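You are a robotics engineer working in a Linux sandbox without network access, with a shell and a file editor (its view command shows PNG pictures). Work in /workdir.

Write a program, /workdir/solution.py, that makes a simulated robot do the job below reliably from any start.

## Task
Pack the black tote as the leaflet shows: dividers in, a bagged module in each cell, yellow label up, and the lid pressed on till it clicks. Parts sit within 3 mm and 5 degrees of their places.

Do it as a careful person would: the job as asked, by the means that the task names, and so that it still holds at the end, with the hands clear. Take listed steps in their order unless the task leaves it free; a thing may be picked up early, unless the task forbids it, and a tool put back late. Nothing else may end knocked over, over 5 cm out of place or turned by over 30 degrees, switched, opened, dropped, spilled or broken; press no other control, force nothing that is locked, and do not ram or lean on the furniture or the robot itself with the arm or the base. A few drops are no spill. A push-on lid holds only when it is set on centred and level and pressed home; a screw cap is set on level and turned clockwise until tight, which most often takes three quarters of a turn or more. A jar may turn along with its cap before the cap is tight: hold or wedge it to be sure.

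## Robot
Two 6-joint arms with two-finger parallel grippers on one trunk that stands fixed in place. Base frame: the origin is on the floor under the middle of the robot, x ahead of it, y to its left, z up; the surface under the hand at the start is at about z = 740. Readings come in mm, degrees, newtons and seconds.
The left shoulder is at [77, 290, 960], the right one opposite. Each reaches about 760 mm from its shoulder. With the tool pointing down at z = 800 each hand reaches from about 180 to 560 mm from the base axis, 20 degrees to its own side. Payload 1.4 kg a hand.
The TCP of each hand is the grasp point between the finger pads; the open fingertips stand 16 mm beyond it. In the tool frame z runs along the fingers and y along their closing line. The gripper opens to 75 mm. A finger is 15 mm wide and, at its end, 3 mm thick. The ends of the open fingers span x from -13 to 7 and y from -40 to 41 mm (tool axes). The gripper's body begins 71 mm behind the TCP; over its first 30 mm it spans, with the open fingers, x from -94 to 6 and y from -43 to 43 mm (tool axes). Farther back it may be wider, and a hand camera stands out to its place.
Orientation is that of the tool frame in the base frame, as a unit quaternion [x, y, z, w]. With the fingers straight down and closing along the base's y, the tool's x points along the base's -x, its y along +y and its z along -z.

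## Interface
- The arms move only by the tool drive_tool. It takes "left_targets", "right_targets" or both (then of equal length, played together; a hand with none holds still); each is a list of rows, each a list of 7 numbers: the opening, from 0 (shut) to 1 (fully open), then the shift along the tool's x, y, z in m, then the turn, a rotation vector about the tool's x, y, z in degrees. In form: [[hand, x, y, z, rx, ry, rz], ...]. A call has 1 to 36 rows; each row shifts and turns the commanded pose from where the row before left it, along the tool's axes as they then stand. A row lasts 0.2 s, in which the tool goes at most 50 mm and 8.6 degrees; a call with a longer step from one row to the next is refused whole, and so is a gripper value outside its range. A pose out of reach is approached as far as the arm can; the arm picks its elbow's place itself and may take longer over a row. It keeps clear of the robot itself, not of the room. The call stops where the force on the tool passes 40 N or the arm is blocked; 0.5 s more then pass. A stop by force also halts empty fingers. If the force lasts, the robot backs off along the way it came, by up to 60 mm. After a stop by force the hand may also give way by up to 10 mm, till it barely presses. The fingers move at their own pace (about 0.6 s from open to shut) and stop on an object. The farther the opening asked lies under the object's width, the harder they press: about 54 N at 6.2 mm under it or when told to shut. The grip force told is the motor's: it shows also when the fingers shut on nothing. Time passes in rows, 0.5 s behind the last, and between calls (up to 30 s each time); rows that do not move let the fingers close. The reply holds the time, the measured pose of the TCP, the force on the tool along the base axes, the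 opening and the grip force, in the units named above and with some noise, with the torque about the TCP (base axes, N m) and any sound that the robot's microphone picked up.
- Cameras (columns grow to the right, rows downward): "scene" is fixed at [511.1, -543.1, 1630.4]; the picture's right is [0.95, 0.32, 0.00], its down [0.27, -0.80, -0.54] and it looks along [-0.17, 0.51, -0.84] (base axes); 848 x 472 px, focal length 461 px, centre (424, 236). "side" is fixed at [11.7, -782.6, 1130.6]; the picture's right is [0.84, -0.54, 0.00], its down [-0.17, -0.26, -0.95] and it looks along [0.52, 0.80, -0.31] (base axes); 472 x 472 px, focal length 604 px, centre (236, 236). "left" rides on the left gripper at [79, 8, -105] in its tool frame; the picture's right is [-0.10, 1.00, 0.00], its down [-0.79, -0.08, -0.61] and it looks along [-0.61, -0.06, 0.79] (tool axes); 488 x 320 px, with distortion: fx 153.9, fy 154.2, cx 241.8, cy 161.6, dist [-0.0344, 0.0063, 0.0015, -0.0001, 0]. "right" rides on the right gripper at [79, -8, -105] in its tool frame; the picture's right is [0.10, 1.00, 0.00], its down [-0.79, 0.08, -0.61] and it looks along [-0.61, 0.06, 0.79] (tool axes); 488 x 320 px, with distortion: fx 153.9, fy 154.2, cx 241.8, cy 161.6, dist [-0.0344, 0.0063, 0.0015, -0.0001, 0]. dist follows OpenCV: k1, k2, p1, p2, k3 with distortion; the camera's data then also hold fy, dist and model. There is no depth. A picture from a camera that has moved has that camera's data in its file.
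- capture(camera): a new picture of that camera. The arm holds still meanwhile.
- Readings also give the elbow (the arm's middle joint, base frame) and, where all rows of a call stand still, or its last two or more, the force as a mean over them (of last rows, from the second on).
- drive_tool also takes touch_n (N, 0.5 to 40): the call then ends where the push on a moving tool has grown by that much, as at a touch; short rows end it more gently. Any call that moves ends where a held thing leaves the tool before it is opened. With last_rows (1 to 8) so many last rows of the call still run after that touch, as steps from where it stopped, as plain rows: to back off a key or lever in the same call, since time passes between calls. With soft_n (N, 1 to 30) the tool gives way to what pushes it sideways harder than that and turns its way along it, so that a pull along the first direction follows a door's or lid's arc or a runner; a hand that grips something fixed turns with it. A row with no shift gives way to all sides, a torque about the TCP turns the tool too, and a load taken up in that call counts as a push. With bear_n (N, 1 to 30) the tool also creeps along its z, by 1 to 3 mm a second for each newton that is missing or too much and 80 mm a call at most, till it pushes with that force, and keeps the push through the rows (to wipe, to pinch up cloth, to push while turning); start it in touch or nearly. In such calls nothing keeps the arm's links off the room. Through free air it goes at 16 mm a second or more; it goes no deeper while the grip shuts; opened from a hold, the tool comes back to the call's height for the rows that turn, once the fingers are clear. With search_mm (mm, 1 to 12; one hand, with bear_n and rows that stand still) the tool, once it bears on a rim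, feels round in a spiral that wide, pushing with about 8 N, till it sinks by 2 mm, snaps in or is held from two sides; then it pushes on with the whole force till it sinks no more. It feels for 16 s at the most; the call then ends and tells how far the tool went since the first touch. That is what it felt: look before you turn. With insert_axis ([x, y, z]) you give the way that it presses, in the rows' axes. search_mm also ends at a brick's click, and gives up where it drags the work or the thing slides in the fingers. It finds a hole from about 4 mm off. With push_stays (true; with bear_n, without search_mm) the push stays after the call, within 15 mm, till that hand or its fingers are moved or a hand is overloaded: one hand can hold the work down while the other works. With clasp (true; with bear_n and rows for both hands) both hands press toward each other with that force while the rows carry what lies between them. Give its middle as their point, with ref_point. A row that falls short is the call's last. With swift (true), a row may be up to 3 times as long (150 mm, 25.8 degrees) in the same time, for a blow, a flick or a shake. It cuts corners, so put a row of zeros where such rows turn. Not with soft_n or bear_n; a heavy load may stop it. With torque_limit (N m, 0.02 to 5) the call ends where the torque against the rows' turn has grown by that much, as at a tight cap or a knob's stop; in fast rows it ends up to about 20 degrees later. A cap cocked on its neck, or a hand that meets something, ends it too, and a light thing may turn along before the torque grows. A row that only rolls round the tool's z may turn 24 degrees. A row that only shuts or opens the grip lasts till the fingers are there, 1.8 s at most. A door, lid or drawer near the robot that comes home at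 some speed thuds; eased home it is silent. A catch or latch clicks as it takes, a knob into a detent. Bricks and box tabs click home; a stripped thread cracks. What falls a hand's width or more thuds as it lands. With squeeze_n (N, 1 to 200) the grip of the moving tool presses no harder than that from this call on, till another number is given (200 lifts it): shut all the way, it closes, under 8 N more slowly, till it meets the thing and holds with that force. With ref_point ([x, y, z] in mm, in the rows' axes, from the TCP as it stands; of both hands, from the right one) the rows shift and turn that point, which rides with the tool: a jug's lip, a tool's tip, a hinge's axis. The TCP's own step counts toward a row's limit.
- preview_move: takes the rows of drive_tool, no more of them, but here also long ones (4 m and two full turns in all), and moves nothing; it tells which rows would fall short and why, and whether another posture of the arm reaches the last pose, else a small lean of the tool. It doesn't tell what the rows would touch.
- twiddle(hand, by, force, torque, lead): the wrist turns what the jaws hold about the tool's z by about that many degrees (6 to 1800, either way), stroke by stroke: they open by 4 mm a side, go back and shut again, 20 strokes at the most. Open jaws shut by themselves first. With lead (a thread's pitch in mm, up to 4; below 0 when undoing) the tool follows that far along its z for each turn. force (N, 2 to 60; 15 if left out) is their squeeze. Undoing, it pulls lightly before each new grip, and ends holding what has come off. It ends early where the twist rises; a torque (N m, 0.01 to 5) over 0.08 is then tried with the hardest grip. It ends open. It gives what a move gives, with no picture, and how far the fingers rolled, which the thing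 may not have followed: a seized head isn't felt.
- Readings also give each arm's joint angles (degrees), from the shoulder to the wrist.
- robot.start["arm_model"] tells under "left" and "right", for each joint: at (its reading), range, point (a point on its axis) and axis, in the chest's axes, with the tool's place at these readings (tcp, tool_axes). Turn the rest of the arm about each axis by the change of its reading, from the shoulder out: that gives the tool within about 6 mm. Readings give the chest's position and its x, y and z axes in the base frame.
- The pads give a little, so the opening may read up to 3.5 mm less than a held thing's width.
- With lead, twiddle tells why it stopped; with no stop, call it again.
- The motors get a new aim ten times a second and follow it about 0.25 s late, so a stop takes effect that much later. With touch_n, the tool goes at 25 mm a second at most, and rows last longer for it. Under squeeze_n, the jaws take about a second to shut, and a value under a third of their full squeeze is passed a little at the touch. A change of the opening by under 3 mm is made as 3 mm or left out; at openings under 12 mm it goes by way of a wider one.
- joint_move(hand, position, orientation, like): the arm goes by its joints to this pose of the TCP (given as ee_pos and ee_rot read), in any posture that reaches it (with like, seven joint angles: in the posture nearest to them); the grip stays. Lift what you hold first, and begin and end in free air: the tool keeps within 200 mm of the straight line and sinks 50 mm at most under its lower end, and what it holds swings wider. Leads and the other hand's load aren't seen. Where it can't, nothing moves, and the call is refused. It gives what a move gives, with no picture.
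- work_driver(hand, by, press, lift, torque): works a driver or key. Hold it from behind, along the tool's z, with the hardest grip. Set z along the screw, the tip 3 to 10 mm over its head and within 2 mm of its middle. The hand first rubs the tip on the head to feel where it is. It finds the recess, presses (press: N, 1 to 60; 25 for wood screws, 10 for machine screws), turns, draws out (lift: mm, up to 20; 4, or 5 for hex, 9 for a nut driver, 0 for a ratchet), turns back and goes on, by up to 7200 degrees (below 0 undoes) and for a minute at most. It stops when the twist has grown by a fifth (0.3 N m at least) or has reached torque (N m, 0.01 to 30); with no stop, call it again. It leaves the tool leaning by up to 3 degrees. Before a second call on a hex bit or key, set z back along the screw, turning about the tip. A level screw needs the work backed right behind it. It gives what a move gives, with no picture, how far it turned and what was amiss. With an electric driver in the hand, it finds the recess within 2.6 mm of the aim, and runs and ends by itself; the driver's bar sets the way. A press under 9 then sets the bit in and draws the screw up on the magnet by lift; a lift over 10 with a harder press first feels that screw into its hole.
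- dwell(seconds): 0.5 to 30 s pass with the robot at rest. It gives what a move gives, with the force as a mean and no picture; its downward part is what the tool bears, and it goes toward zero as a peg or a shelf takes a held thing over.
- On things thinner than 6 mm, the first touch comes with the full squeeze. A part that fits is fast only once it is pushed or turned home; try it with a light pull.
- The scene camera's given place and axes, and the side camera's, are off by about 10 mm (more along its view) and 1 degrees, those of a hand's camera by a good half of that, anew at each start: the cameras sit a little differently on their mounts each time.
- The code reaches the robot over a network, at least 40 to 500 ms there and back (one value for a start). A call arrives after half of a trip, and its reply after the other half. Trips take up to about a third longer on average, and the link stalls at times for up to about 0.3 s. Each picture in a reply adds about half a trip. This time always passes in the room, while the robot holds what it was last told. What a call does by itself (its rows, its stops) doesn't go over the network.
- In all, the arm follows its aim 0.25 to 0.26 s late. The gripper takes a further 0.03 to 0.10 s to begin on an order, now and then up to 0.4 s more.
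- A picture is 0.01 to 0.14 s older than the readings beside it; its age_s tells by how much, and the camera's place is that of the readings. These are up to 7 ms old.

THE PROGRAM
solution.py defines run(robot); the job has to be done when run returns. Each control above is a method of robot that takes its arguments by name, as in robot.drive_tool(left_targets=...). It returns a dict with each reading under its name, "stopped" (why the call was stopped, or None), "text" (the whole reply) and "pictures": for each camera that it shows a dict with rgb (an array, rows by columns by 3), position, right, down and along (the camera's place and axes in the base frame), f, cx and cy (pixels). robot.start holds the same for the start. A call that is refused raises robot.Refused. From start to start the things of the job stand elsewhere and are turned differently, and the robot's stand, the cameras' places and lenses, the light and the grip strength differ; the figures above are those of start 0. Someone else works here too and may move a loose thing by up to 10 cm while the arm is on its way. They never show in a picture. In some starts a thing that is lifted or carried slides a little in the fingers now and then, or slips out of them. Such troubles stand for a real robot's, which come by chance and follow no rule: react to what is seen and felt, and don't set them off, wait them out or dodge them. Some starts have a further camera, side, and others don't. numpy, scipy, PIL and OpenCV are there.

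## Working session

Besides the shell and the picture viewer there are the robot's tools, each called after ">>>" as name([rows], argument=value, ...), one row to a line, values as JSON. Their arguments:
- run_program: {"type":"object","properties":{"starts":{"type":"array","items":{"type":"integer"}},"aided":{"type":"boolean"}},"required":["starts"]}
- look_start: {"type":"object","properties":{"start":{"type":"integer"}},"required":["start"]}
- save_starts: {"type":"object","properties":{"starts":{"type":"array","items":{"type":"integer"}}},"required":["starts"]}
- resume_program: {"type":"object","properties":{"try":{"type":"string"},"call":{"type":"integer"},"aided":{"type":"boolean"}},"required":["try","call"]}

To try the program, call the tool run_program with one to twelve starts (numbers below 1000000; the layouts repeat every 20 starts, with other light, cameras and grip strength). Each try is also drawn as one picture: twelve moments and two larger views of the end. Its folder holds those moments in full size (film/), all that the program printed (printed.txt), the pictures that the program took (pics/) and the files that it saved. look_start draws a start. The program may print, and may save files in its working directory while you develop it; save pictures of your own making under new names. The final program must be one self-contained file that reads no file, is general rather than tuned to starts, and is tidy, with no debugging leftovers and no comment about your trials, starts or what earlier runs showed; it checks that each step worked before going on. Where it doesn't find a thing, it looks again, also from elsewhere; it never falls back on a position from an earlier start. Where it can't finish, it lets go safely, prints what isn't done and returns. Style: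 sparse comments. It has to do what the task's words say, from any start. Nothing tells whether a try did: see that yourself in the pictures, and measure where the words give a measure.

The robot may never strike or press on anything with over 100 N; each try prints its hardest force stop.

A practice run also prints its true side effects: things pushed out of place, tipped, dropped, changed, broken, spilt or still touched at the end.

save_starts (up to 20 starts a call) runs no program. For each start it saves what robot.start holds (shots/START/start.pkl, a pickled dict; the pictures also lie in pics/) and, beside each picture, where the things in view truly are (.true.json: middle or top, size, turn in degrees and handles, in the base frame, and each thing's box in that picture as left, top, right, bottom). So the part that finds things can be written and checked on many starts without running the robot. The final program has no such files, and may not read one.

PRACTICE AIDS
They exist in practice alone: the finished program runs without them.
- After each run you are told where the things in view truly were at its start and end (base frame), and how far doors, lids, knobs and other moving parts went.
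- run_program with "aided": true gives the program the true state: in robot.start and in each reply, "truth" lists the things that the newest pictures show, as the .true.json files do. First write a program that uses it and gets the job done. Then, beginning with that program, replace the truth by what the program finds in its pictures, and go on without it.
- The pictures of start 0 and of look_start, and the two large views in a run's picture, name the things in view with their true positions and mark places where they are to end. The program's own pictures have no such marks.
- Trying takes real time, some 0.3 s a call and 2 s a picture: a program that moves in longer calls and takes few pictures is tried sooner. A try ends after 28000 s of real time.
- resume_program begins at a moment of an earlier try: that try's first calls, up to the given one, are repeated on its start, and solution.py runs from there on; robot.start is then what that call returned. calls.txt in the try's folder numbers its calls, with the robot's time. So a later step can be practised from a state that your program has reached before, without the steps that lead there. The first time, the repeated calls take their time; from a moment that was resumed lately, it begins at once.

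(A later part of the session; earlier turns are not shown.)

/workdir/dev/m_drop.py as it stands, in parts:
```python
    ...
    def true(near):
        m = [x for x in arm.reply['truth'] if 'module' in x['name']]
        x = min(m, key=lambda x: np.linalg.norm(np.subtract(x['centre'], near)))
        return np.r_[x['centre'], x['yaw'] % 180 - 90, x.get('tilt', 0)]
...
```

```bash
cd /workdir && ls runs | tail -30 && python3 dev/drops.py runs/030* runs/024* -v 2>&1 | cut -c1-220
```

```text
020_start17
020_start28
020_start41
021_start0
021_start12
021_start26
021_start3
022_start300
022_start308
023_start10
023_start15
023_start29
023_start3
024_start14
024_start2
024_start37
024_start48
024_start6
024_start9
025_start2
026_start42
027_start42
028_start42
029_start62
030_start65
030_start66
030_start68
030_start69
030_start74
030_start77
start65 53 r [46.5 43.5] esterr [1.1 0.3] at release [-1.5  0.5] h 22.0 tilt 0.0 drop [0. 0.] end [-1.5  0.5] end esterr [0.8 0.7] (105, 114)
start65 65 r [15.5 43.5] esterr [0.7 0.2] at release [-0.5 -0.5] h 10.0 tilt 0.0 drop [0. 0.] end [-0.5 -0.5] end esterr [1.5 0.6] (79, 102)
start65 77 r [-15.5  43.5] esterr [ 1.1 -0. ] at release [-0.5  0.5] h 10.0 tilt 0.0 drop [0. 0.] end [-0.5  0.5] end esterr [1.3 0.2] (85, 102)
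start65 95 r [-46.5  43.5] esterr [-0.5  0.5] at release [1.5 0.5] h 25.0 tilt 1.0 drop [0. 1.] end [1.5 1.5] end esterr [0.  0.2] (71, 79)
start65 109 r [ 46.5 -43.5] esterr [-0.8 -0.1] at release [ 0.5 -0.5] h 21.0 tilt 0.0 drop [-1.  0.] end [-0.5 -0.5] end esterr [ 0.1 -0.3] (111, 119)
start65 121 r [ 15.5 -43.5] esterr [-0.6 -0.2] at release [ 0.5 -0.5] h 12.0 tilt 0.0 drop [-1. -1.] end [-0.5 -1.5] end esterr [0.4 0.5] (83, 104)
start65 133 r [-15.5 -43.5] esterr [-0.3 -0.5] at release [0.5 0.5] h 12.0 tilt 1.0 drop [-1.  0.] end [-0.5  0.5] end esterr [ 0.5 -0.5] (91, 105)
start65 151 r [-46.5 -43.5] esterr [ 0.  -0.2] at release [ 1.5 -0.5] h 22.0 tilt 1.0 drop [ 1. -1.] end [ 2.5 -1.5] end esterr [0.5 0.3] (52, 57)
start66 61 l [46.5 43.5] esterr [0.2 0.4] at release [-1.5 -0.5] h 30.0 tilt 1.0 drop [ 0. -1.] end [-1.5 -1.5] end esterr [0.5 0.6] (59, 66)
start66 75 r [15.5 43.5] esterr [0.2 0.5] at release [-0.5 -0.5] h 8.0 tilt 1.0 drop [1. 0.] end [ 0.5 -0.5] end esterr [-0.5  0.8] (69, 74)
start66 91 r [-15.5  43.5] esterr [0.3 0.8] at release [-0.5 -0.5] h 12.0 tilt 1.0 drop [0. 1.] end [-0.5  0.5] end esterr [0.4 0.3] (74, 79)
start66 103 r [-46.5  43.5] esterr [0.3 0.4] at release [0.5 0.5] h 24.0 tilt 0.0 drop [0. 0.] end [0.5 0.5] end esterr [0.7 0.4] (77, 87)
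start66 123 r [ 46.5 -43.5] esterr [ 0.1 -0.1] at release [-0.5 -0.5] h 20.0 tilt 1.0 drop [ 0. -1.] end [-0.5 -1.5] end esterr [-0.4  2. ] (79, 79)
start66 139 r [ 15.5 -43.5] esterr [-0.4  0.2] at release [ 0.5 -0.5] h 16.0 tilt 1.0 drop [-1. -1.] end [-0.5 -1.5] end esterr [0.4 0.6] (105, 108)
start66 151 r [-15.5 -43.5] esterr [-0.4  0.5] at release [ 0.5 -0.5] h 11.0 tilt 0.0 drop [0. 0.] end [ 0.5 -0.5] end esterr [0.4 0.7] (82, 101)
start66 171 r [-46.5 -43.5] esterr [-2.5  1.6] at release [ 2.5 -1.5] h 18.0 tilt 5.0 drop [1. 1.] end [ 3.5 -0.5] end esterr [0.5 0.3] (79, 94)
start68 65 l [46.5 43.5] esterr [ 0.1 -0. ] at release [-1.5  0.5] h 21.0 tilt 1.0 drop [-1. -1.] end [-2.5 -0.5] end esterr [0.  0.1] (86, 100)
start68 77 r [15.5 43.5] esterr [-0.5 -0.5] at release [0.5 0.5] h 12.0 tilt 1.0 drop [0. 0.] end [0.5 0.5] end esterr [-0.4  0.1] (56, 62)
start68 91 r [-15.5  43.5] esterr [0.4 0.1] at release [-0.5  0.5] h 13.0 tilt 1.0 drop [1. 0.] end [0.5 0.5] end esterr [ 0.2 -0.1] (85, 92)
start68 105 r [-46.5  43.5] esterr [0.4 0.2] at release [-0.5  0.5] h 20.0 tilt 0.0 drop [0. 0.] end [-0.5  0.5] end esterr [0.7 0.5] (70, 74)
start68 117 r [ 46.5 -43.5] esterr [0.6 0.1] at release [-1.5 -0.5] h 25.0 tilt 1.0 drop [ 0. -1.] end [-1.5 -1.5] end esterr [ 0.4 -0. ] (122, 123)
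start68 133 r [ 15.5 -43.5] esterr [-0.3  0.4] at release [ 0.5 -0.5] h 11.0 tilt 1.0 drop [0. 0.] end [ 0.5 -0.5] end esterr [ 0.6 -0.3] (101, 110)
start68 145 r [-15.5 -43.5] esterr [ 0.8 -0.8] at release [-0.5  0.5] h 12.0 tilt 1.0 drop [0. 0.] end [-0.5  0.5] end esterr [0.2 0.3] (82, 92)
start68 161 r [-46.5 -43.5] esterr [ 0.1 -0.2] at release [ 0.5 -0.5] h 19.0 tilt 0.0 drop [0. 0.] end [ 0.5 -0.5] end esterr [0.6 0.2] (67, 78)
start69 59 l [46.5 43.5] esterr [0.5 0.4] at release [-1.5 -0.5] h 20.0 tilt 3.0 drop [-2.  0.] end [-3.5 -0.5] end esterr [ 0.8 -0.4] (101, 112)
start69 71 r [15.5 43.5] esterr [ 0.5 -0.8] at release [-0.5  1.5] h 25.0 tilt 1.0 drop [0. 0.] end [-0.5  1.5] end esterr [-0.1 -0. ] (74, 100)
start69 83 r [-15.5  43.5] esterr [ 0.3 -0.5] at release [-0.5  0.5] h 9.0 tilt 0.0 drop [0. 0.] end [-0.5  0.5] end esterr [ 0.8 -0.1] (57, 61)
start69 95 r [-46.5  43.5] esterr [ 0.5 -0.1] at release [-0.5  0.5] h 23.0 tilt 0.0 drop [0. 1.] end [-0.5  1.5] end esterr [ 0.8 -0.4] (53, 55)
start69 109 r [ 46.5 -43.5] esterr [0.2 0.1] at release [-0.5 -0.5] h 23.0 tilt 0.0 drop [0. 0.] end [-0.5 -0.5] end esterr [ 1.9 -0.1] (50, 50)
start69 125 r [ 15.5 -43.5] esterr [ 0.1 -0.9] at release [-0.5  0.5] h 11.0 tilt 3.0 drop [0. 1.] end [-0.5  1.5] end esterr [ 0.4 -1.1] (29, 30)
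start69 137 r [-15.5 -43.5] esterr [0.5 0.4] at release [-0.5 -0.5] h 11.0 tilt 0.0 drop [0. 0.] end [-0.5 -0.5] end esterr [0.2 0.2] (84, 96)
start69 157 r [-46.5 -43.5] esterr [0.2 0.6] at release [ 0.5 -1.5] h 20.0 tilt 1.0 drop [2. 0.] end [ 2.5 -1.5] end esterr [-0.1  0.2] (79, 79)
start74 70 r [46.5 43.5] esterr [0.3 0.6] at release [-1.5 -0.5] h 18.0 tilt 0.0 drop [-2.  1.] end [-3.5  0.5] end esterr [0.4 0.1] (70, 104)
start74 82 r [15.5 43.5] esterr [-0.2  0.2] at release [ 0.5 -0.5] h 12.0 tilt 1.0 drop [-1.  1.] end [-0.5  0.5] end esterr [ 0.3 -0.2] (99, 99)
start74 98 r [-15.5  43.5] esterr [-0.1  0.5] at release [-0.5  0.5] h 11.0 tilt 0.0 drop [0. 0.] end [-0.5  0.5] end esterr [-0.4  0.6] (71, 82)
start74 112 r [-46.5  43.5] esterr [ 0.3 -0.6] at release [0.5 1.5] h 24.0 tilt 0.0 drop [-1.  0.] end [-0.5  1.5] end esterr [ 0.6 -0.2] (55, 60)
start74 130 r [ 46.5 -43.5] esterr [0.9 0. ] at release [-1.5 -0.5] h 23.0 tilt 0.0 drop [0. 0.] end [-1.5 -0.5] end esterr [ 1.  -0.2] (109, 111)
start74 144 r [ 15.5 -43.5] esterr [ 0.8 -0.9] at release [-0.5  0.5] h 10.0 tilt 0.0 drop [0. 0.] end [-0.5  0.5] end esterr [0.4 0. ] (77, 87)
start74 156 r [-15.5 -43.5] esterr [ 0.7 -0.1] at release [-0.5  0.5] h 12.0 tilt 0.0 drop [0. 0.] end [-0.5  0.5] end esterr [ 0.3 -0.4] (71, 84)
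start74 168 r [-46.5 -43.5] esterr [0.5 0.2] at release [ 0.5 -0.5] h 20.0 tilt 0.0 drop [0. 0.] end [ 0.5 -0.5] end esterr [0.3 0.5] (54, 70)
start77 61 r [46.5 43.5] esterr [-0.2 -0.6] at release [-3.5  0.5] h 23.0 tilt 6.0 drop [5. 0.] end [1.5 0.5] end esterr [ 1.  -0.2] (54, 58)
start77 81 r [15.5 43.5] esterr [ 1.4 -1. ] at release [-1.5  0.5] h 21.0 tilt 1.0 drop [ 0. -1.] end [-1.5 -0.5] end esterr [-0.1 -0. ] (46, 51)
start77 95 r [-15.5  43.5] esterr [ 0.2 -0.5] at release [-0.5  0.5] h 12.0 tilt 0.0 drop [1. 0.] end [0.5 0.5] end esterr [ 0.5 -0.5] (95, 108)
start77 107 r [-46.5  43.5] esterr [0.2 0. ] at release [0.5 0.5] h 24.0 tilt 0.0 drop [-1.  1.] end [-0.5  1.5] end esterr [ 0.1 -0.3] (79, 81)
start77 127 r [ 46.5 -43.5] esterr [-0.5 -1.6] at release [-3.5  0.5] h 14.0 tilt 5.0 drop [1. 0.] end [-2.5  0.5] end esterr [ 1.1 -0.3] (72, 76)
start77 141 r [ 15.5 -43.5] esterr [0.2 0.4] at release [-0.5 -0.5] h 12.0 tilt 0.0 drop [0. 0.] end [-0.5 -0.5] end esterr [-0.  -0.1] (42, 48)
start77 185 r [-15.5 -43.5] esterr [-2.7  0.7] at release [ 2.5 -0.5] h 6.0 tilt 6.0 drop [ 2. -1.] end [ 4.5 -1.5] end esterr [-0.4  0.4] (71, 81)
start77 201 r [-46.5 -43.5] esterr [-0.  0.] at release [ 0.5 -0.5] h 25.0 tilt 1.0 drop [ 1. -1.] end [ 1.5 -1.5] end esterr [0.9 0.6] (7, 8)
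start2 60 l [46.5 43.5] esterr [0.1 0.8] at release [-0.5 -0.5] h 21.0 tilt 0.0 drop [0. 1.] end [-0.5  0.5] end esterr [ 0.5 -0.2] (104, 111)
start2 74 l [15.5 43.5] esterr [0.6 1.1] at release [-0.5 -0.5] h 9.0 tilt 0.0 drop [0. 1.] end [-0.5  0.5] end esterr [ 0.4 -0.4] (92, 100)
start2 88 r [-15.5  43.5] esterr [0.1 0.2] at release [-0.5 -0.5] h 9.0 tilt 0.0 drop [0. 0.] end [-0.5 -0.5] end esterr [-0.1  0.5] (88, 92)
start2 102 r [-46.5  43.5] esterr [ 0.5 -0.2] at release [-0.5  0.5] h 20.0 tilt 0.0 drop [0. 0.] end [-0.5  0.5] end esterr [ 0.8 -0. ] (69, 80)
start2 118 r [ 46.5 -43.5] esterr [0.2 1.1] at release [-0.5 -1.5] h 22.0 tilt 0.0 drop [0. 0.] end [-0.5 -1.5] end esterr [0.2 1.1] (90, 92)
start2 130 r [ 15.5 -43.5] esterr [-0.4  0.2] at release [ 0.5 -0.5] h 11.0 tilt 0.0 drop [0. 0.] end [ 0.5 -0.5] end esterr [0.6 0.4] (89, 99)
start2 142 r [-15.5 -43.5] esterr [0.3 0.9] at release [-0.5 -0.5] h 10.0 tilt 0.0 drop [0. 0.] end [-0.5 -0.5] end esterr [0.  0.6] (90, 94)
start2 158 r [-46.5 -43.5] esterr [0.7 1.1] at release [-0.5 -1.5] h 20.0 tilt 0.0 drop [0. 0.] end [-0.5 -1.5] end esterr [1.4 1.3] (51, 81)
start37 65 r [46.5 43.5] esterr [-0.6 -0.7] at release [-3.5  1.5] h 21.0 tilt 6.0 drop [3. 0.] end [-0.5  1.5] end esterr [ 2.5 -0.7] (48, 52)
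start37 77 r [15.5 43.5] esterr [ 0.4 -0. ] at release [-0.5  0.5] h 23.0 tilt 2.0 drop [-1.  0.] end [-1.5  0.5] end esterr [ 0.2 -0.1] (37, 41)
start37 89 r [-15.5  43.5] esterr [ 0.5 -0.5] at release [-0.5  1.5] h 22.0 tilt 1.0 drop [ 0. -1.] end [-0.5  0.5] end esterr [0.4 0.6] (73, 76)
start37 109 r [-46.5  43.5] esterr [-0. -0.] at release [ 1.5 -0.5] h 23.0 tilt 0.0 drop [0. 0.] end [ 1.5 -0.5] end esterr [ 0.2 -0.1] (90, 90)
start37 181 r [ 46.5 -43.5] esterr [0.5 0.9] at release [-3.5 -1.5] h 16.0 tilt 7.0 drop [3. 0.] end [-0.5 -1.5] end esterr [1.3 0.8] (80, 88)
start37 195 r [ 15.5 -43.5] esterr [-0.2 -2.6] at release [-0.5  2.5] h 14.0 tilt 1.0 drop [0. 0.] end [-0.5  2.5] end esterr [-0.5 -2. ] (30, 32)
start37 211 r [-15.5 -43.5] esterr [ 0.1 -0.1] at release [ 0.5 -0.5] h 15.0 tilt 1.0 drop [0. 1.] end [0.5 0.5] end esterr [ 0.8 -0.1] (71, 77)
start37 227 r [-46.5 -43.5] esterr [ 0.1 -1. ] at release [0.5 0.5] h 21.0 tilt 1.0 drop [ 0. -1.] end [ 0.5 -0.5] end esterr [ 1.6 -0. ] (17, 19)
start48 67 l [46.5 43.5] esterr [0.7 0.5] at release [-0.5  0.5] h 22.0 tilt 1.0 drop [0. 0.] end [-0.5  0.5] end esterr [0.8 0.4] (76, 78)
start48 83 r [15.5 43.5] esterr [ 1.1 -0.8] at release [-0.5  1.5] h 8.0 tilt 0.0 drop [0. 0.] end [-0.5  1.5] end esterr [ 0.5 -0.3] (41, 46)
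start48 95 r [-15.5  43.5] esterr [ 0.5 -0.9] at release [-0.5  1.5] h 10.0 tilt 1.0 drop [ 1. -1.] end [0.5 0.5] end esterr [0.1 0.1] (90, 98)
start48 115 r [-46.5  43.5] esterr [-0.4 -0.4] at release [-1.5  1.5] h 19.0 tilt 1.0 drop [0. 0.] end [-1.5  1.5] end esterr [-0.7 -0.1] (51, 63)
start48 129 r [ 46.5 -43.5] esterr [0.9 1. ] at release [-1.5 -1.5] h 21.0 tilt 1.0 drop [-2.  0.] end [-3.5 -1.5] end esterr [0.9 1.1] (105, 122)
start48 141 r [ 15.5 -43.5] esterr [0.1 1.1] at release [ 0.5 -1.5] h 9.0 tilt 1.0 drop [0. 0.] end [ 0.5 -1.5] end esterr [0.7 0.7] (87, 102)
start48 155 r [-15.5 -43.5] esterr [0.4 0.2] at release [-0.5 -0.5] h 9.0 tilt 0.0 drop [0. 0.] end [-0.5 -0.5] end esterr [-0.9  0.4] (59, 72)
start48 169 r [-46.5 -43.5] esterr [0.5 0.2] at release [ 0.5 -0.5] h 24.0 tilt 1.0 drop [0. 0.] end [ 0.5 -0.5] end esterr [-0.2  0.2] (47, 56)
start6 55 l [46.5 43.5] esterr [0.4 0.4] at release [-0.5  0.5] h 23.0 tilt 1.0 drop [0. 0.] end [-0.5  0.5] end esterr [1.8 0.4] (48, 49)
start6 67 r [15.5 43.5] esterr [ 0.3 -0.8] at release [-0.5  0.5] h 11.0 tilt 0.0 drop [0. 0.] end [-0.5  0.5] end esterr [0.7 0.5] (59, 63)
start6 79 r [-15.5  43.5] esterr [-0.1 -0.2] at release [0.5 0.5] h 11.0 tilt 0.0 drop [0. 0.] end [0.5 0.5] end esterr [-0.4  0.3] (83, 87)
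start6 91 r [-46.5  43.5] esterr [-0.1 -1. ] at release [0.5 1.5] h 19.0 tilt 0.0 drop [ 0. -1.] end [0.5 0.5] end esterr [0.5 0.6] (68, 80)
start6 111 r [ 46.5 -43.5] esterr [-0.3  0.6] at release [-1.5 -0.5] h 19.0 tilt 0.0 drop [-1.  0.] end [-2.5 -0.5] end esterr [-0.2  0.2] (110, 124)
start6 123 r [ 15.5 -43.5] esterr [0.5 0.8] at release [-0.5 -0.5] h 10.0 tilt 0.0 drop [0. 1.] end [-0.5  0.5] end esterr [0.2 0.4] (82, 82)
start6 135 r [-15.5 -43.5] esterr [ 0.3 -0.1] at release [-0.5 -0.5] h 10.0 tilt 2.0 drop [0. 1.] end [-0.5  0.5] end esterr [-0.4 -0.2] (102, 110)
start6 151 r [-46.5 -43.5] esterr [-0.  -0.2] at release [ 1.5 -0.5] h 20.0 tilt 1.0 drop [0. 1.] end [1.5 0.5] end esterr [0.4 0.6] (66, 83)
start9 61 l [46.5 43.5] esterr [3.3 0.6] at release [-3.5 -0.5] h 20.0 tilt 5.0 drop [ 2. -1.] end [-1.5 -1.5] end esterr [0.1 0.2] (114, 119)
start9 149 r [15.5 43.5] esterr [-0.4  0.8] at release [2.5 1.5] h 18.0 tilt 1.0 drop [ 0. -1.] end [2.5 0.5] end esterr [-0.   0.4] (75, 79)
start9 165 r [-15.5  43.5] esterr [-0.  -0.3] at release [0.5 0.5] h 12.0 tilt 1.0 drop [0. 0.] end [0.5 0.5] end esterr [ 0.4 -0.2] (43, 45)
start9 177 r [-46.5  43.5] esterr [ 0.6 -0.1] at release [-0.5  0.5] h 21.0 tilt 0.0 drop [0. 0.] end [-0.5  0.5] end esterr [0.3 0.4] (38, 39)
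start9 189 r [ 46.5 -43.5] esterr [-0.2  0. ] at release [-0.5 -0.5] h 20.0 tilt 1.0 drop [-1.  0.] end [-1.5 -0.5] end esterr [2.2 0.1] (46, 47)
start9 205 r [ 15.5 -43.5] esterr [ 1.6 -1.6] at release [-1.5  1.5] h 12.0 tilt 0.0 drop [-1.  1.] end [-2.5  2.5] end esterr [ 0.5 -1.2] (51, 54)
start9 219 r [-15.5 -43.5] esterr [-1.1 -0.1] at release [0.5 0.5] h 8.0 tilt 1.0 drop [ 0. -1.] end [ 0.5 -0.5] end esterr [0.1 0.2] (81, 81)
start9 233 r [-46.5 -43.5] esterr [-0.4  0. ] at release [ 1.5 -0.5] h 21.0 tilt 1.0 drop [2. 0.] end [ 3.5 -0.5] end esterr [ 0.6 -0.2] (57, 60)
inner 44 (outward +) esterr, at release, drop, end, end esterr
 mean [ 0.08 -0.01 -0.02  0.25 -0.18 -0.05 -0.2   0.2   0.05  0.08 12.09] 
 std  [0.7  0.73 0.78 0.8  0.53 0.6  1.01 0.89 0.52 0.54 3.99]
outer 44 (outward +) esterr, at release, drop, end, end esterr
 mean [ 0.15 -0.06 -1.02  0.55 -0.02  0.09 -1.05  0.64  0.16 -0.14 21.3 ] 
 std  [0.76 0.6  1.18 0.64 1.32 0.6  1.32 0.79 0.91 0.54 2.64]
```

```bash
cd /workdir && ls pics tmp dev | head -300 | tr '\n' ' '; ls runs | head -30 | tr '\n' ' '
```

```text
dev: armfit.py ba.py base.py bench.py calls.py campose.py dead.py drops.py edit.py err.py events.py fingerfit.py geo.py handwire.py kin.py lag.py lib.py m_collect.py m_drop.py m_elbow.py m_explore.py m_meddle.py m_servo.py m_try.py mods.py needs.py profile.py reach.py rec.py rect.py rel.py replay.py routes.py selfc.py shares.py show.py slides.py t_locate.py t_stray.py t_watch.py track.py truth.py view.py wb.py web.py  pics:  tmp: a.png b.png b14.png b4.png b5.png c.png cam_010_start7.pkl cam_011_start0.pkl cam_011_start11.pkl cam_011_start16.pkl cam_011_start3.pkl d.py f.py fing.pkl g0.txt g1.txt i_job_old.py jump.py jump2.py lab.py lab2.py neutral.py r1.txt r2.txt s.py s1.txt s2.txt scene0.png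 scene12.png scene16.png scene4.png scene8.png sides.png solution_022.py src_020 src_021 src_024 src_ctx4 src_ctx5 t.py t1.py t10.py t11.py t12.py t13.py t2.py t3.py t4.py t5.py t6.py t7.py t8.py t9.py v004.pkl v005.pkl w.py z.png 002_start0 003_start17 004_start1 005_start11 005_start27 005_start7 006_start12 006_start17 006_start19 006_start5 007_start7 008_start7 009_start7 010_start7 011_start0 011_start11 011_start16 011_start3 012_start0 013_start0 013_start1 013_start11 013_start17 014_start11 015_start21 015_start31 016_start104 016_start125 016_start146 016_start168 
```

```bash
cd /workdir && ls runs/002_start0/pics | head -50 | tr '\n' ' '; echo; cat dev/rect.py; cat dev/m_explore.py; grep -l -i leaflet dev/*.py tmp/*.py; python3 - <<'E'
import json
d=json.load(open('shots/0/pics/000_scene.true.json'))
for x in (d if isinstance(d,list) else d.get('things',d)): print(x)
E
```

```text
000_left.json 000_left.png 000_right.json 000_right.png 000_scene.json 000_scene.png 000_side.json 000_side.png 005_right.json 005_right.png 021_left.json 021_left.png 024_left.json 024_left.png 026_left.json 026_left.png 028_left.json 028_left.png 031_left.json 031_left.png 033_left.json 033_left.png 036_right.json 036_right.png 038_right.json 038_right.png 039_scene.json 039_scene.png 040_side.json 040_side.png 
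def rect(v, T, xs, ys, S=5, g=0.6, grid=10):
    X, Y = np.meshgrid(np.arange(xs[0], xs[1], 1 / S), np.arange(ys[1], ys[0], -1 / S))
    P = apply(T, np.stack([X, Y, 0 * X], -1)); L = apply(inv(v.T), P)
    uv = v.pixels(L).astype(np.float32); uv[L[..., 2] < 1] = -10
    im = gam(cv2.remap(v.rgb, uv, None, cv2.INTER_CUBIC).clip(0, 255), g)
    for x in range(int(np.ceil(xs[0] / grid)) * grid, xs[1], grid):
        c = int(round((x - xs[0]) * S)); im[::4, c] = (255, 255, 0) if x % (5 * grid) else (255, 0, 0)
        if x % (2 * grid) == 0: cv2.putText(im, str(x), (c + 1, im.shape[0] - 4), 0, 0.4, (255, 255, 255), 1)
    for y in range(int(np.ceil(ys[0] / grid)) * grid + grid * (ys[0] % grid == 0), ys[1], grid):
        c = int(round((ys[1] - y) * S)); im[c, ::4] = (255, 255, 0) if y % (5 * grid) else (255, 0, 0)
        cv2.putText(im, str(y), (1, c - 2), 0, 0.4, (255, 255, 255), 1)
    return im


def aimed(eye, at, up):
    """tool pose whose z points from eye to at, x toward up"""
    z = unit(np.subtract(at, eye)); y = unit(np.cross(z, up)); return pose(at, np.array([np.cross(y, z), y, z]).T)


def run(robot):
    robot = Recorder(robot)
    try:
        job = Packer(robot); job.survey(); sc = job.scene
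        L, R = job.arms
        c = sc.tote.T[:3, 3]
        def row(arm, v, n=1, still=0, **kw):
            v = np.array(v, float) / n
            r = robot.drive_tool(**{arm.hand + '_targets': [[arm.opening, *(v[:3] / 1000), *v[3:]]] * n + [[arm.opening, 0, 0, 0, 0, 0, 0]] * still}, **kw)
            a = arm.read; arm.note(r); log('row', np.array(v * n), n, still, 'went', twist(inv(a) @ arm.read), arm.force, r['t'])
        L.opening = 1.0
        L.go(shift(c[0] - 60, c[1] + 150, 930) @ DOWN)
        for y, z, yaw, back in ((60, 830, 15, 40), (70, 820, 25, 36), (50, 815, 30, 34), (80, 840, 25, 34), (40, 830, 30, 32)):
            x = c[0] + 250 - 96.5 * (1 - (z - 740) / 265) - back
            T = shift(x, c[1] + y, z) @ turn(z=-yaw) @ turn(y=-62) @ turn(z=-90) @ DOWN
            log('leaflet', L.margin(T), L.go(T, step=25)); job.look(L)
    except Exception:
        import traceback
        print(traceback.format_exc()[-600:]); log(traceback.format_exc())
    robot.save()
dev/m_explore.py
tmp/i_job_old.py
tmp/solution_022.py
{'name': 'short divider', 'centre': [426.0, 283.0, 772.0], 'size': [119.0, 3.0, 52.0], 'yaw': -126.0, 'tilt': 4, 'foot_top_z': [746.0, 798.0], 'box': [481, 141, 519, 176]}
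{'name': 'long divider', 'centre': [458.0, 261.0, 772.0], 'size': [177.0, 3.0, 52.0], 'yaw': -126.0, 'tilt': 3, 'foot_top_z': [746.0, 798.0], 'box': [481, 146, 539, 190]}
{'name': 'long divider', 'centre': [487.0, 240.0, 772.0], 'size': [177.0, 3.0, 52.0], 'yaw': -126.0, 'tilt': 3, 'foot_top_z': [746.0, 798.0], 'box': [491, 154, 549, 199]}
{'name': 'long divider', 'centre': [516.0, 219.0, 772.0], 'size': [177.0, 3.0, 52.0], 'yaw': -126.0, 'tilt': 3, 'foot_top_z': [746.0, 798.0], 'box': [500, 164, 560, 209]}
{'name': 'bagged module', 'centre': [334.0, -283.0, 774.0], 'size': [78.0, 21.0, 58.0], 'yaw': -73.0, 'tilt': 0, 'foot_top_z': [745.0, 803.0], 'box': [371, 328, 388, 377]}
{'name': 'bagged module', 'centre': [386.0, -267.0, 774.0], 'size': [78.0, 21.0, 58.0], 'yaw': -73.0, 'tilt': 0, 'foot_top_z': [745.0, 803.0], 'box': [401, 330, 415, 378]}
{'name': 'bagged module', 'centre': [437.0, -252.0, 774.0], 'size': [78.0, 21.0, 58.0], 'yaw': -73.0, 'tilt': 0, 'foot_top_z': [745.0, 803.0], 'box': [430, 331, 442, 379]}
{'name': 'bagged module', 'centre': [489.0, -236.0, 774.0], 'size': [78.0, 21.0, 58.0], 'yaw': -73.0, 'tilt': 0, 'foot_top_z': [745.0, 803.0], 'box': [458, 332, 471, 380]}
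{'name': 'bagged module', 'centre': [365.0, -383.0, 774.0], 'size': [78.0, 21.0, 58.0], 'yaw': -73.0, 'tilt': 0, 'foot_top_z': [745.0, 803.0], 'box': [365, 383, 383, 435]}
{'name': 'bagged module', 'centre': [416.0, -367.0, 774.0], 'size': [78.0, 21.0, 58.0], 'yaw': -73.0, 'tilt': 0, 'foot_top_z': [745.0, 803.0], 'box': [396, 384, 412, 436]}
{'name': 'bagged module', 'centre': [468.0, -351.0, 774.0], 'size': [78.0, 21.0, 58.0], 'yaw': -73.0, 'tilt': 0, 'foot_top_z': [745.0, 803.0], 'box': [428, 386, 441, 437]}
{'name': 'bagged module', 'centre': [519.0, -335.0, 774.0], 'size': [78.0, 21.0, 58.0], 'yaw': -73.0, 'tilt': 0, 'foot_top_z': [745.0, 803.0], 'box': [458, 387, 472, 439]}
{'name': 'blue lid', 'centre': [301.0, -58.0, 758.0], 'size': [192.0, 134.0, 37.0], 'yaw': -95.0, 'tilt': 0, 'foot_top_z': [740.0, 777.0], 'box': [359, 220, 450, 308]}
{'name': 'divider holder', 'centre': [471.0, 251.0, 751.0], 'size': [140.0, 148.0, 22.0], 'yaw': -126.0, 'tilt': 0, 'foot_top_z': [740.0, 762.0], 'box': [473, 153, 553, 212]}
{'name': 'black tote', 'centre': [480.0, -20.0, 777.0], 'size': [185.0, 127.0, 68.0], 'yaw': -90.0, 'tilt': 0, 'foot_top_z': [743.0, 811.0], 'box': [448, 213, 530, 314]}
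{'name': 'bag holder', 'centre': [427.0, -309.0, 747.0], 'size': [204.0, 204.0, 15.0], 'yaw': -73.0, 'tilt': 0, 'foot_top_z': [740.0, 755.0], 'box': [362, 333, 475, 447]}
```

View /workdir/start0/pics/000_side.png

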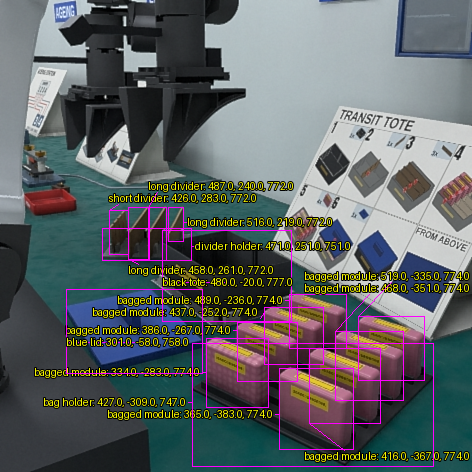

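```bash
cd /workdir && python3 - <<'E'
import cv2,numpy as np
ims=[cv2.imread(f'runs/002_start0/pics/{n}.png') for n in ('024_left','026_left','028_left','031_left','033_left','036_right')]
ims=[cv2.resize(i,None,fx=1.6,fy=1.6,interpolation=cv2.INTER_CUBIC) for i in ims]
cv2.imwrite('tmp/a.png',np.vstack([np.hstack(ims[i:i+2]) for i in (0,2,4)]))
E
ls runs/00[3-9]*/log.txt runs/010*/log.txt; grep -l leaflet runs/*/log.txt runs/*/printed.txt
```

```text
runs/007_start7/log.txt
runs/008_start7/log.txt
runs/009_start7/log.txt
runs/010_start7/log.txt
runs/008_start7/log.txt
runs/009_start7/log.txt
```

View /workdir/tmp/a.png

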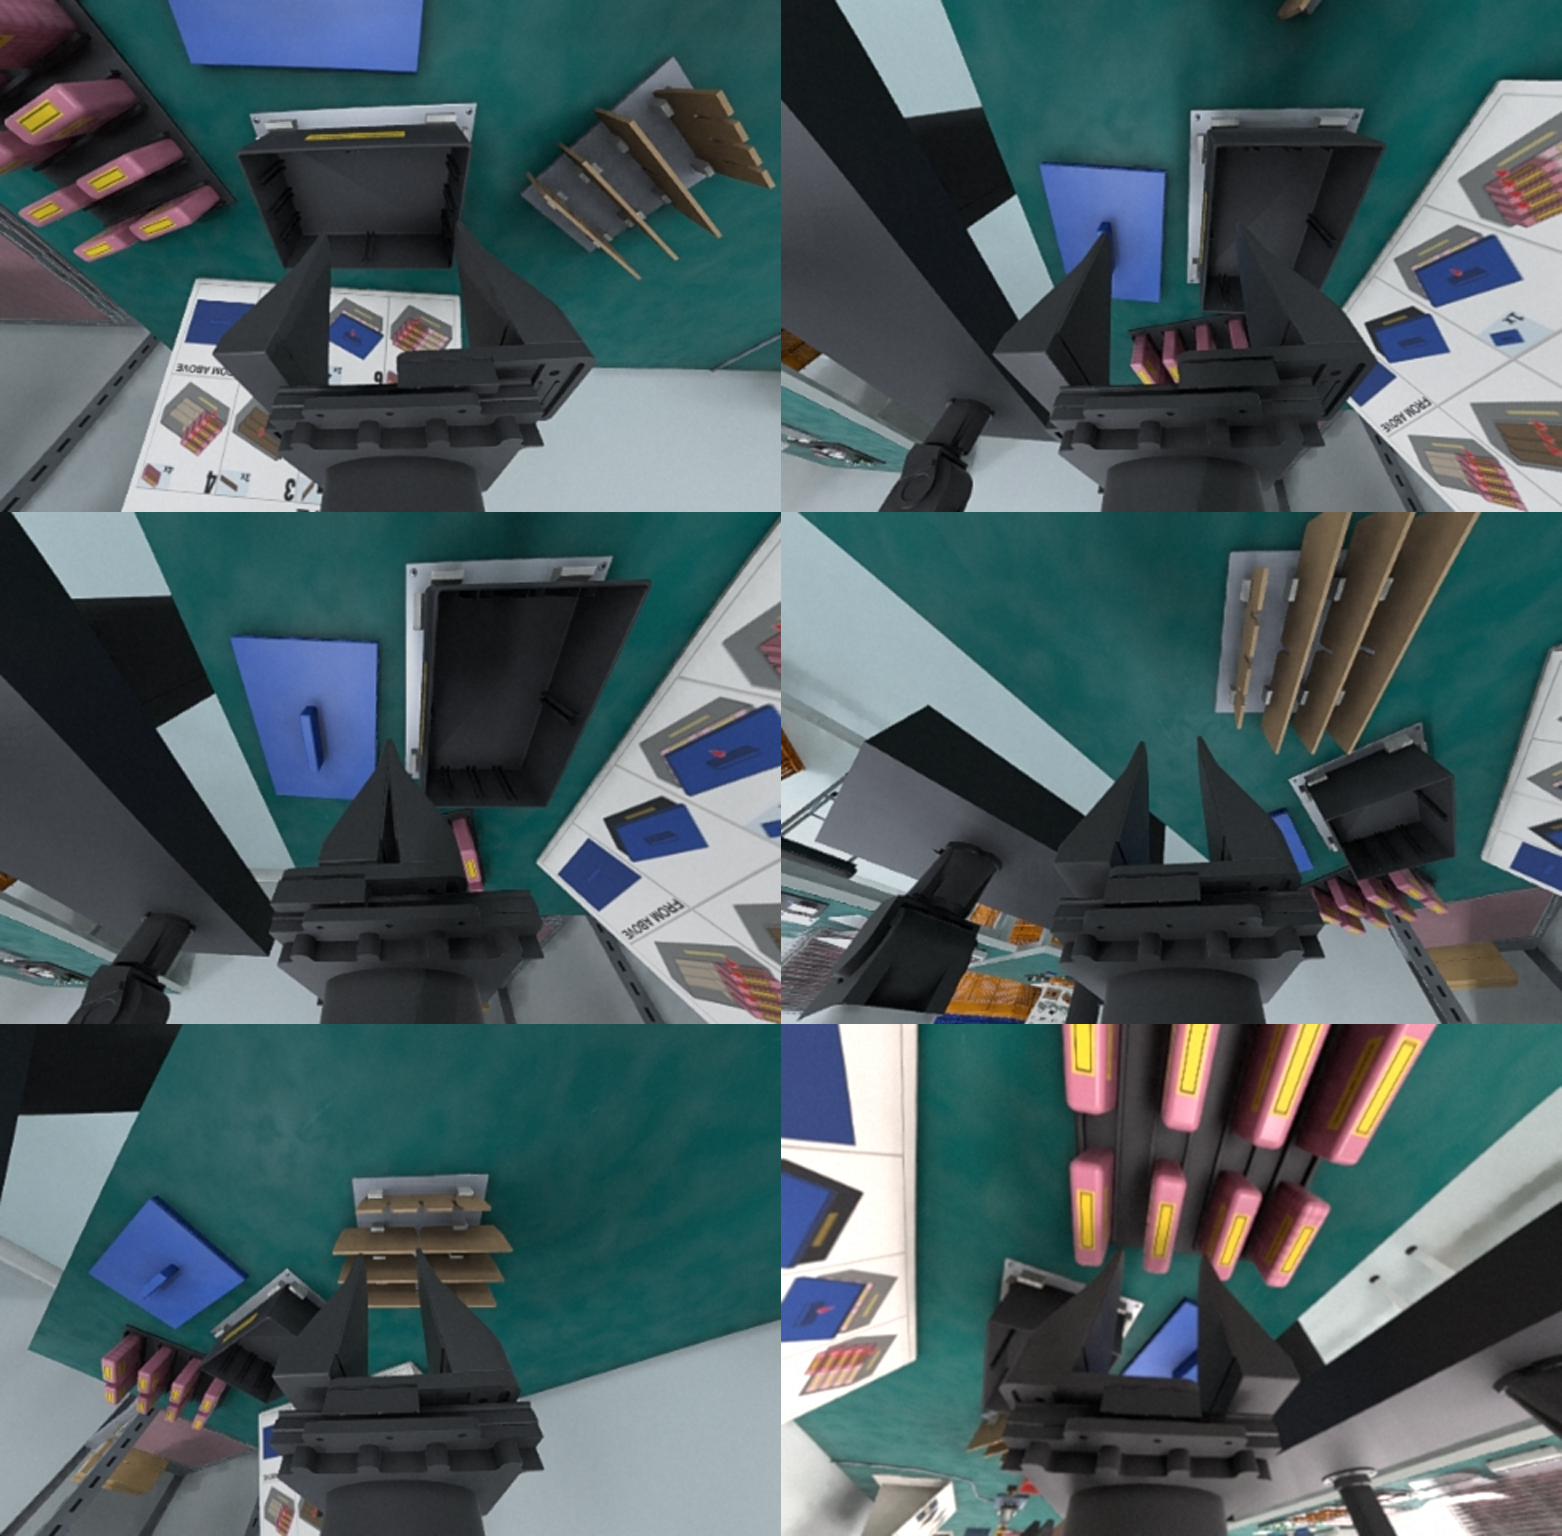

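```bash
cd /workdir && ls runs/008_start7/pics/*.png runs/009_start7/pics/*.png | tr '\n' ' '; grep leaflet runs/00[89]*/log.txt; python3 - <<'E'
import cv2,numpy as np,glob
fs=sorted(glob.glob('runs/009_start7/pics/*left.png'))[-5:]+sorted(glob.glob('runs/008_start7/pics/*left.png'))[-1:]
print(fs)
ims=[cv2.resize(cv2.imread(f),None,fx=1.6,fy=1.6,interpolation=cv2.INTER_CUBIC) for f in fs]
cv2.imwrite('tmp/a.png',np.vstack([np.hstack(ims[i:i+2]) for i in (0,2,4)]))
E
```

```text
runs/008_start7/pics/000_left.png runs/008_start7/pics/000_right.png runs/008_start7/pics/000_scene.png runs/008_start7/pics/000_side.png runs/008_start7/pics/005_right.png runs/008_start7/pics/007_right.png runs/008_start7/pics/010_right.png runs/008_start7/pics/014_left.png runs/008_start7/pics/016_left.png runs/008_start7/pics/019_left.png runs/008_start7/pics/024_left.png runs/008_start7/pics/027_left.png runs/008_start7/pics/029_left.png runs/008_start7/pics/032_left.png runs/008_start7/pics/034_left.png runs/008_start7/pics/041_left.png runs/008_start7/pics/046_left.png runs/008_start7/pics/051_left.png runs/008_start7/pics/056_left.png runs/008_start7/pics/061_left.png runs/008_start7/pics/066_left.png runs/008_start7/pics/071_left.png runs/008_start7/pics/167_right.png runs/008_start7/pics/169_right.png runs/008_start7/pics/178_right.png runs/008_start7/pics/180_right.png runs/008_start7/pics/182_right.png runs/008_start7/pics/185_right.png runs/008_start7/pics/188_right.png runs/009_start7/pics/000_left.png runs/009_start7/pics/000_right.png runs/009_start7/pics/000_scene.png runs/009_start7/pics/000_side.png runs/009_start7/pics/005_right.png runs/009_start7/pics/007_right.png runs/009_start7/pics/010_right.png runs/009_start7/pics/014_left.png runs/009_start7/pics/016_left.png runs/009_start7/pics/019_left.png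 runs/009_start7/pics/024_left.png runs/009_start7/pics/027_left.png runs/009_start7/pics/029_left.png runs/009_start7/pics/031_left.png runs/009_start7/pics/034_left.png runs/008_start7/log.txt:p3 leaflet 20.12 None
runs/008_start7/log.txt:p4 leaflet 34.85 None
runs/008_start7/log.txt:p5 leaflet 13.51 None
runs/008_start7/log.txt:p6 leaflet 30.71 None
runs/008_start7/log.txt:p7 leaflet 28.37 None
runs/009_start7/log.txt:p3 leaflet 36.79 None
runs/009_start7/log.txt:p4 leaflet 29.98 None
runs/009_start7/log.txt:p5 leaflet 27.92 None
runs/009_start7/log.txt:p6 leaflet 29.20 None
runs/009_start7/log.txt:p7 leaflet 28.23 None
['runs/009_start7/pics/024_left.png', 'runs/009_start7/pics/027_left.png', 'runs/009_start7/pics/029_left.png', 'runs/009_start7/pics/031_left.png', 'runs/009_start7/pics/034_left.png', 'runs/008_start7/pics/071_left.png']
```

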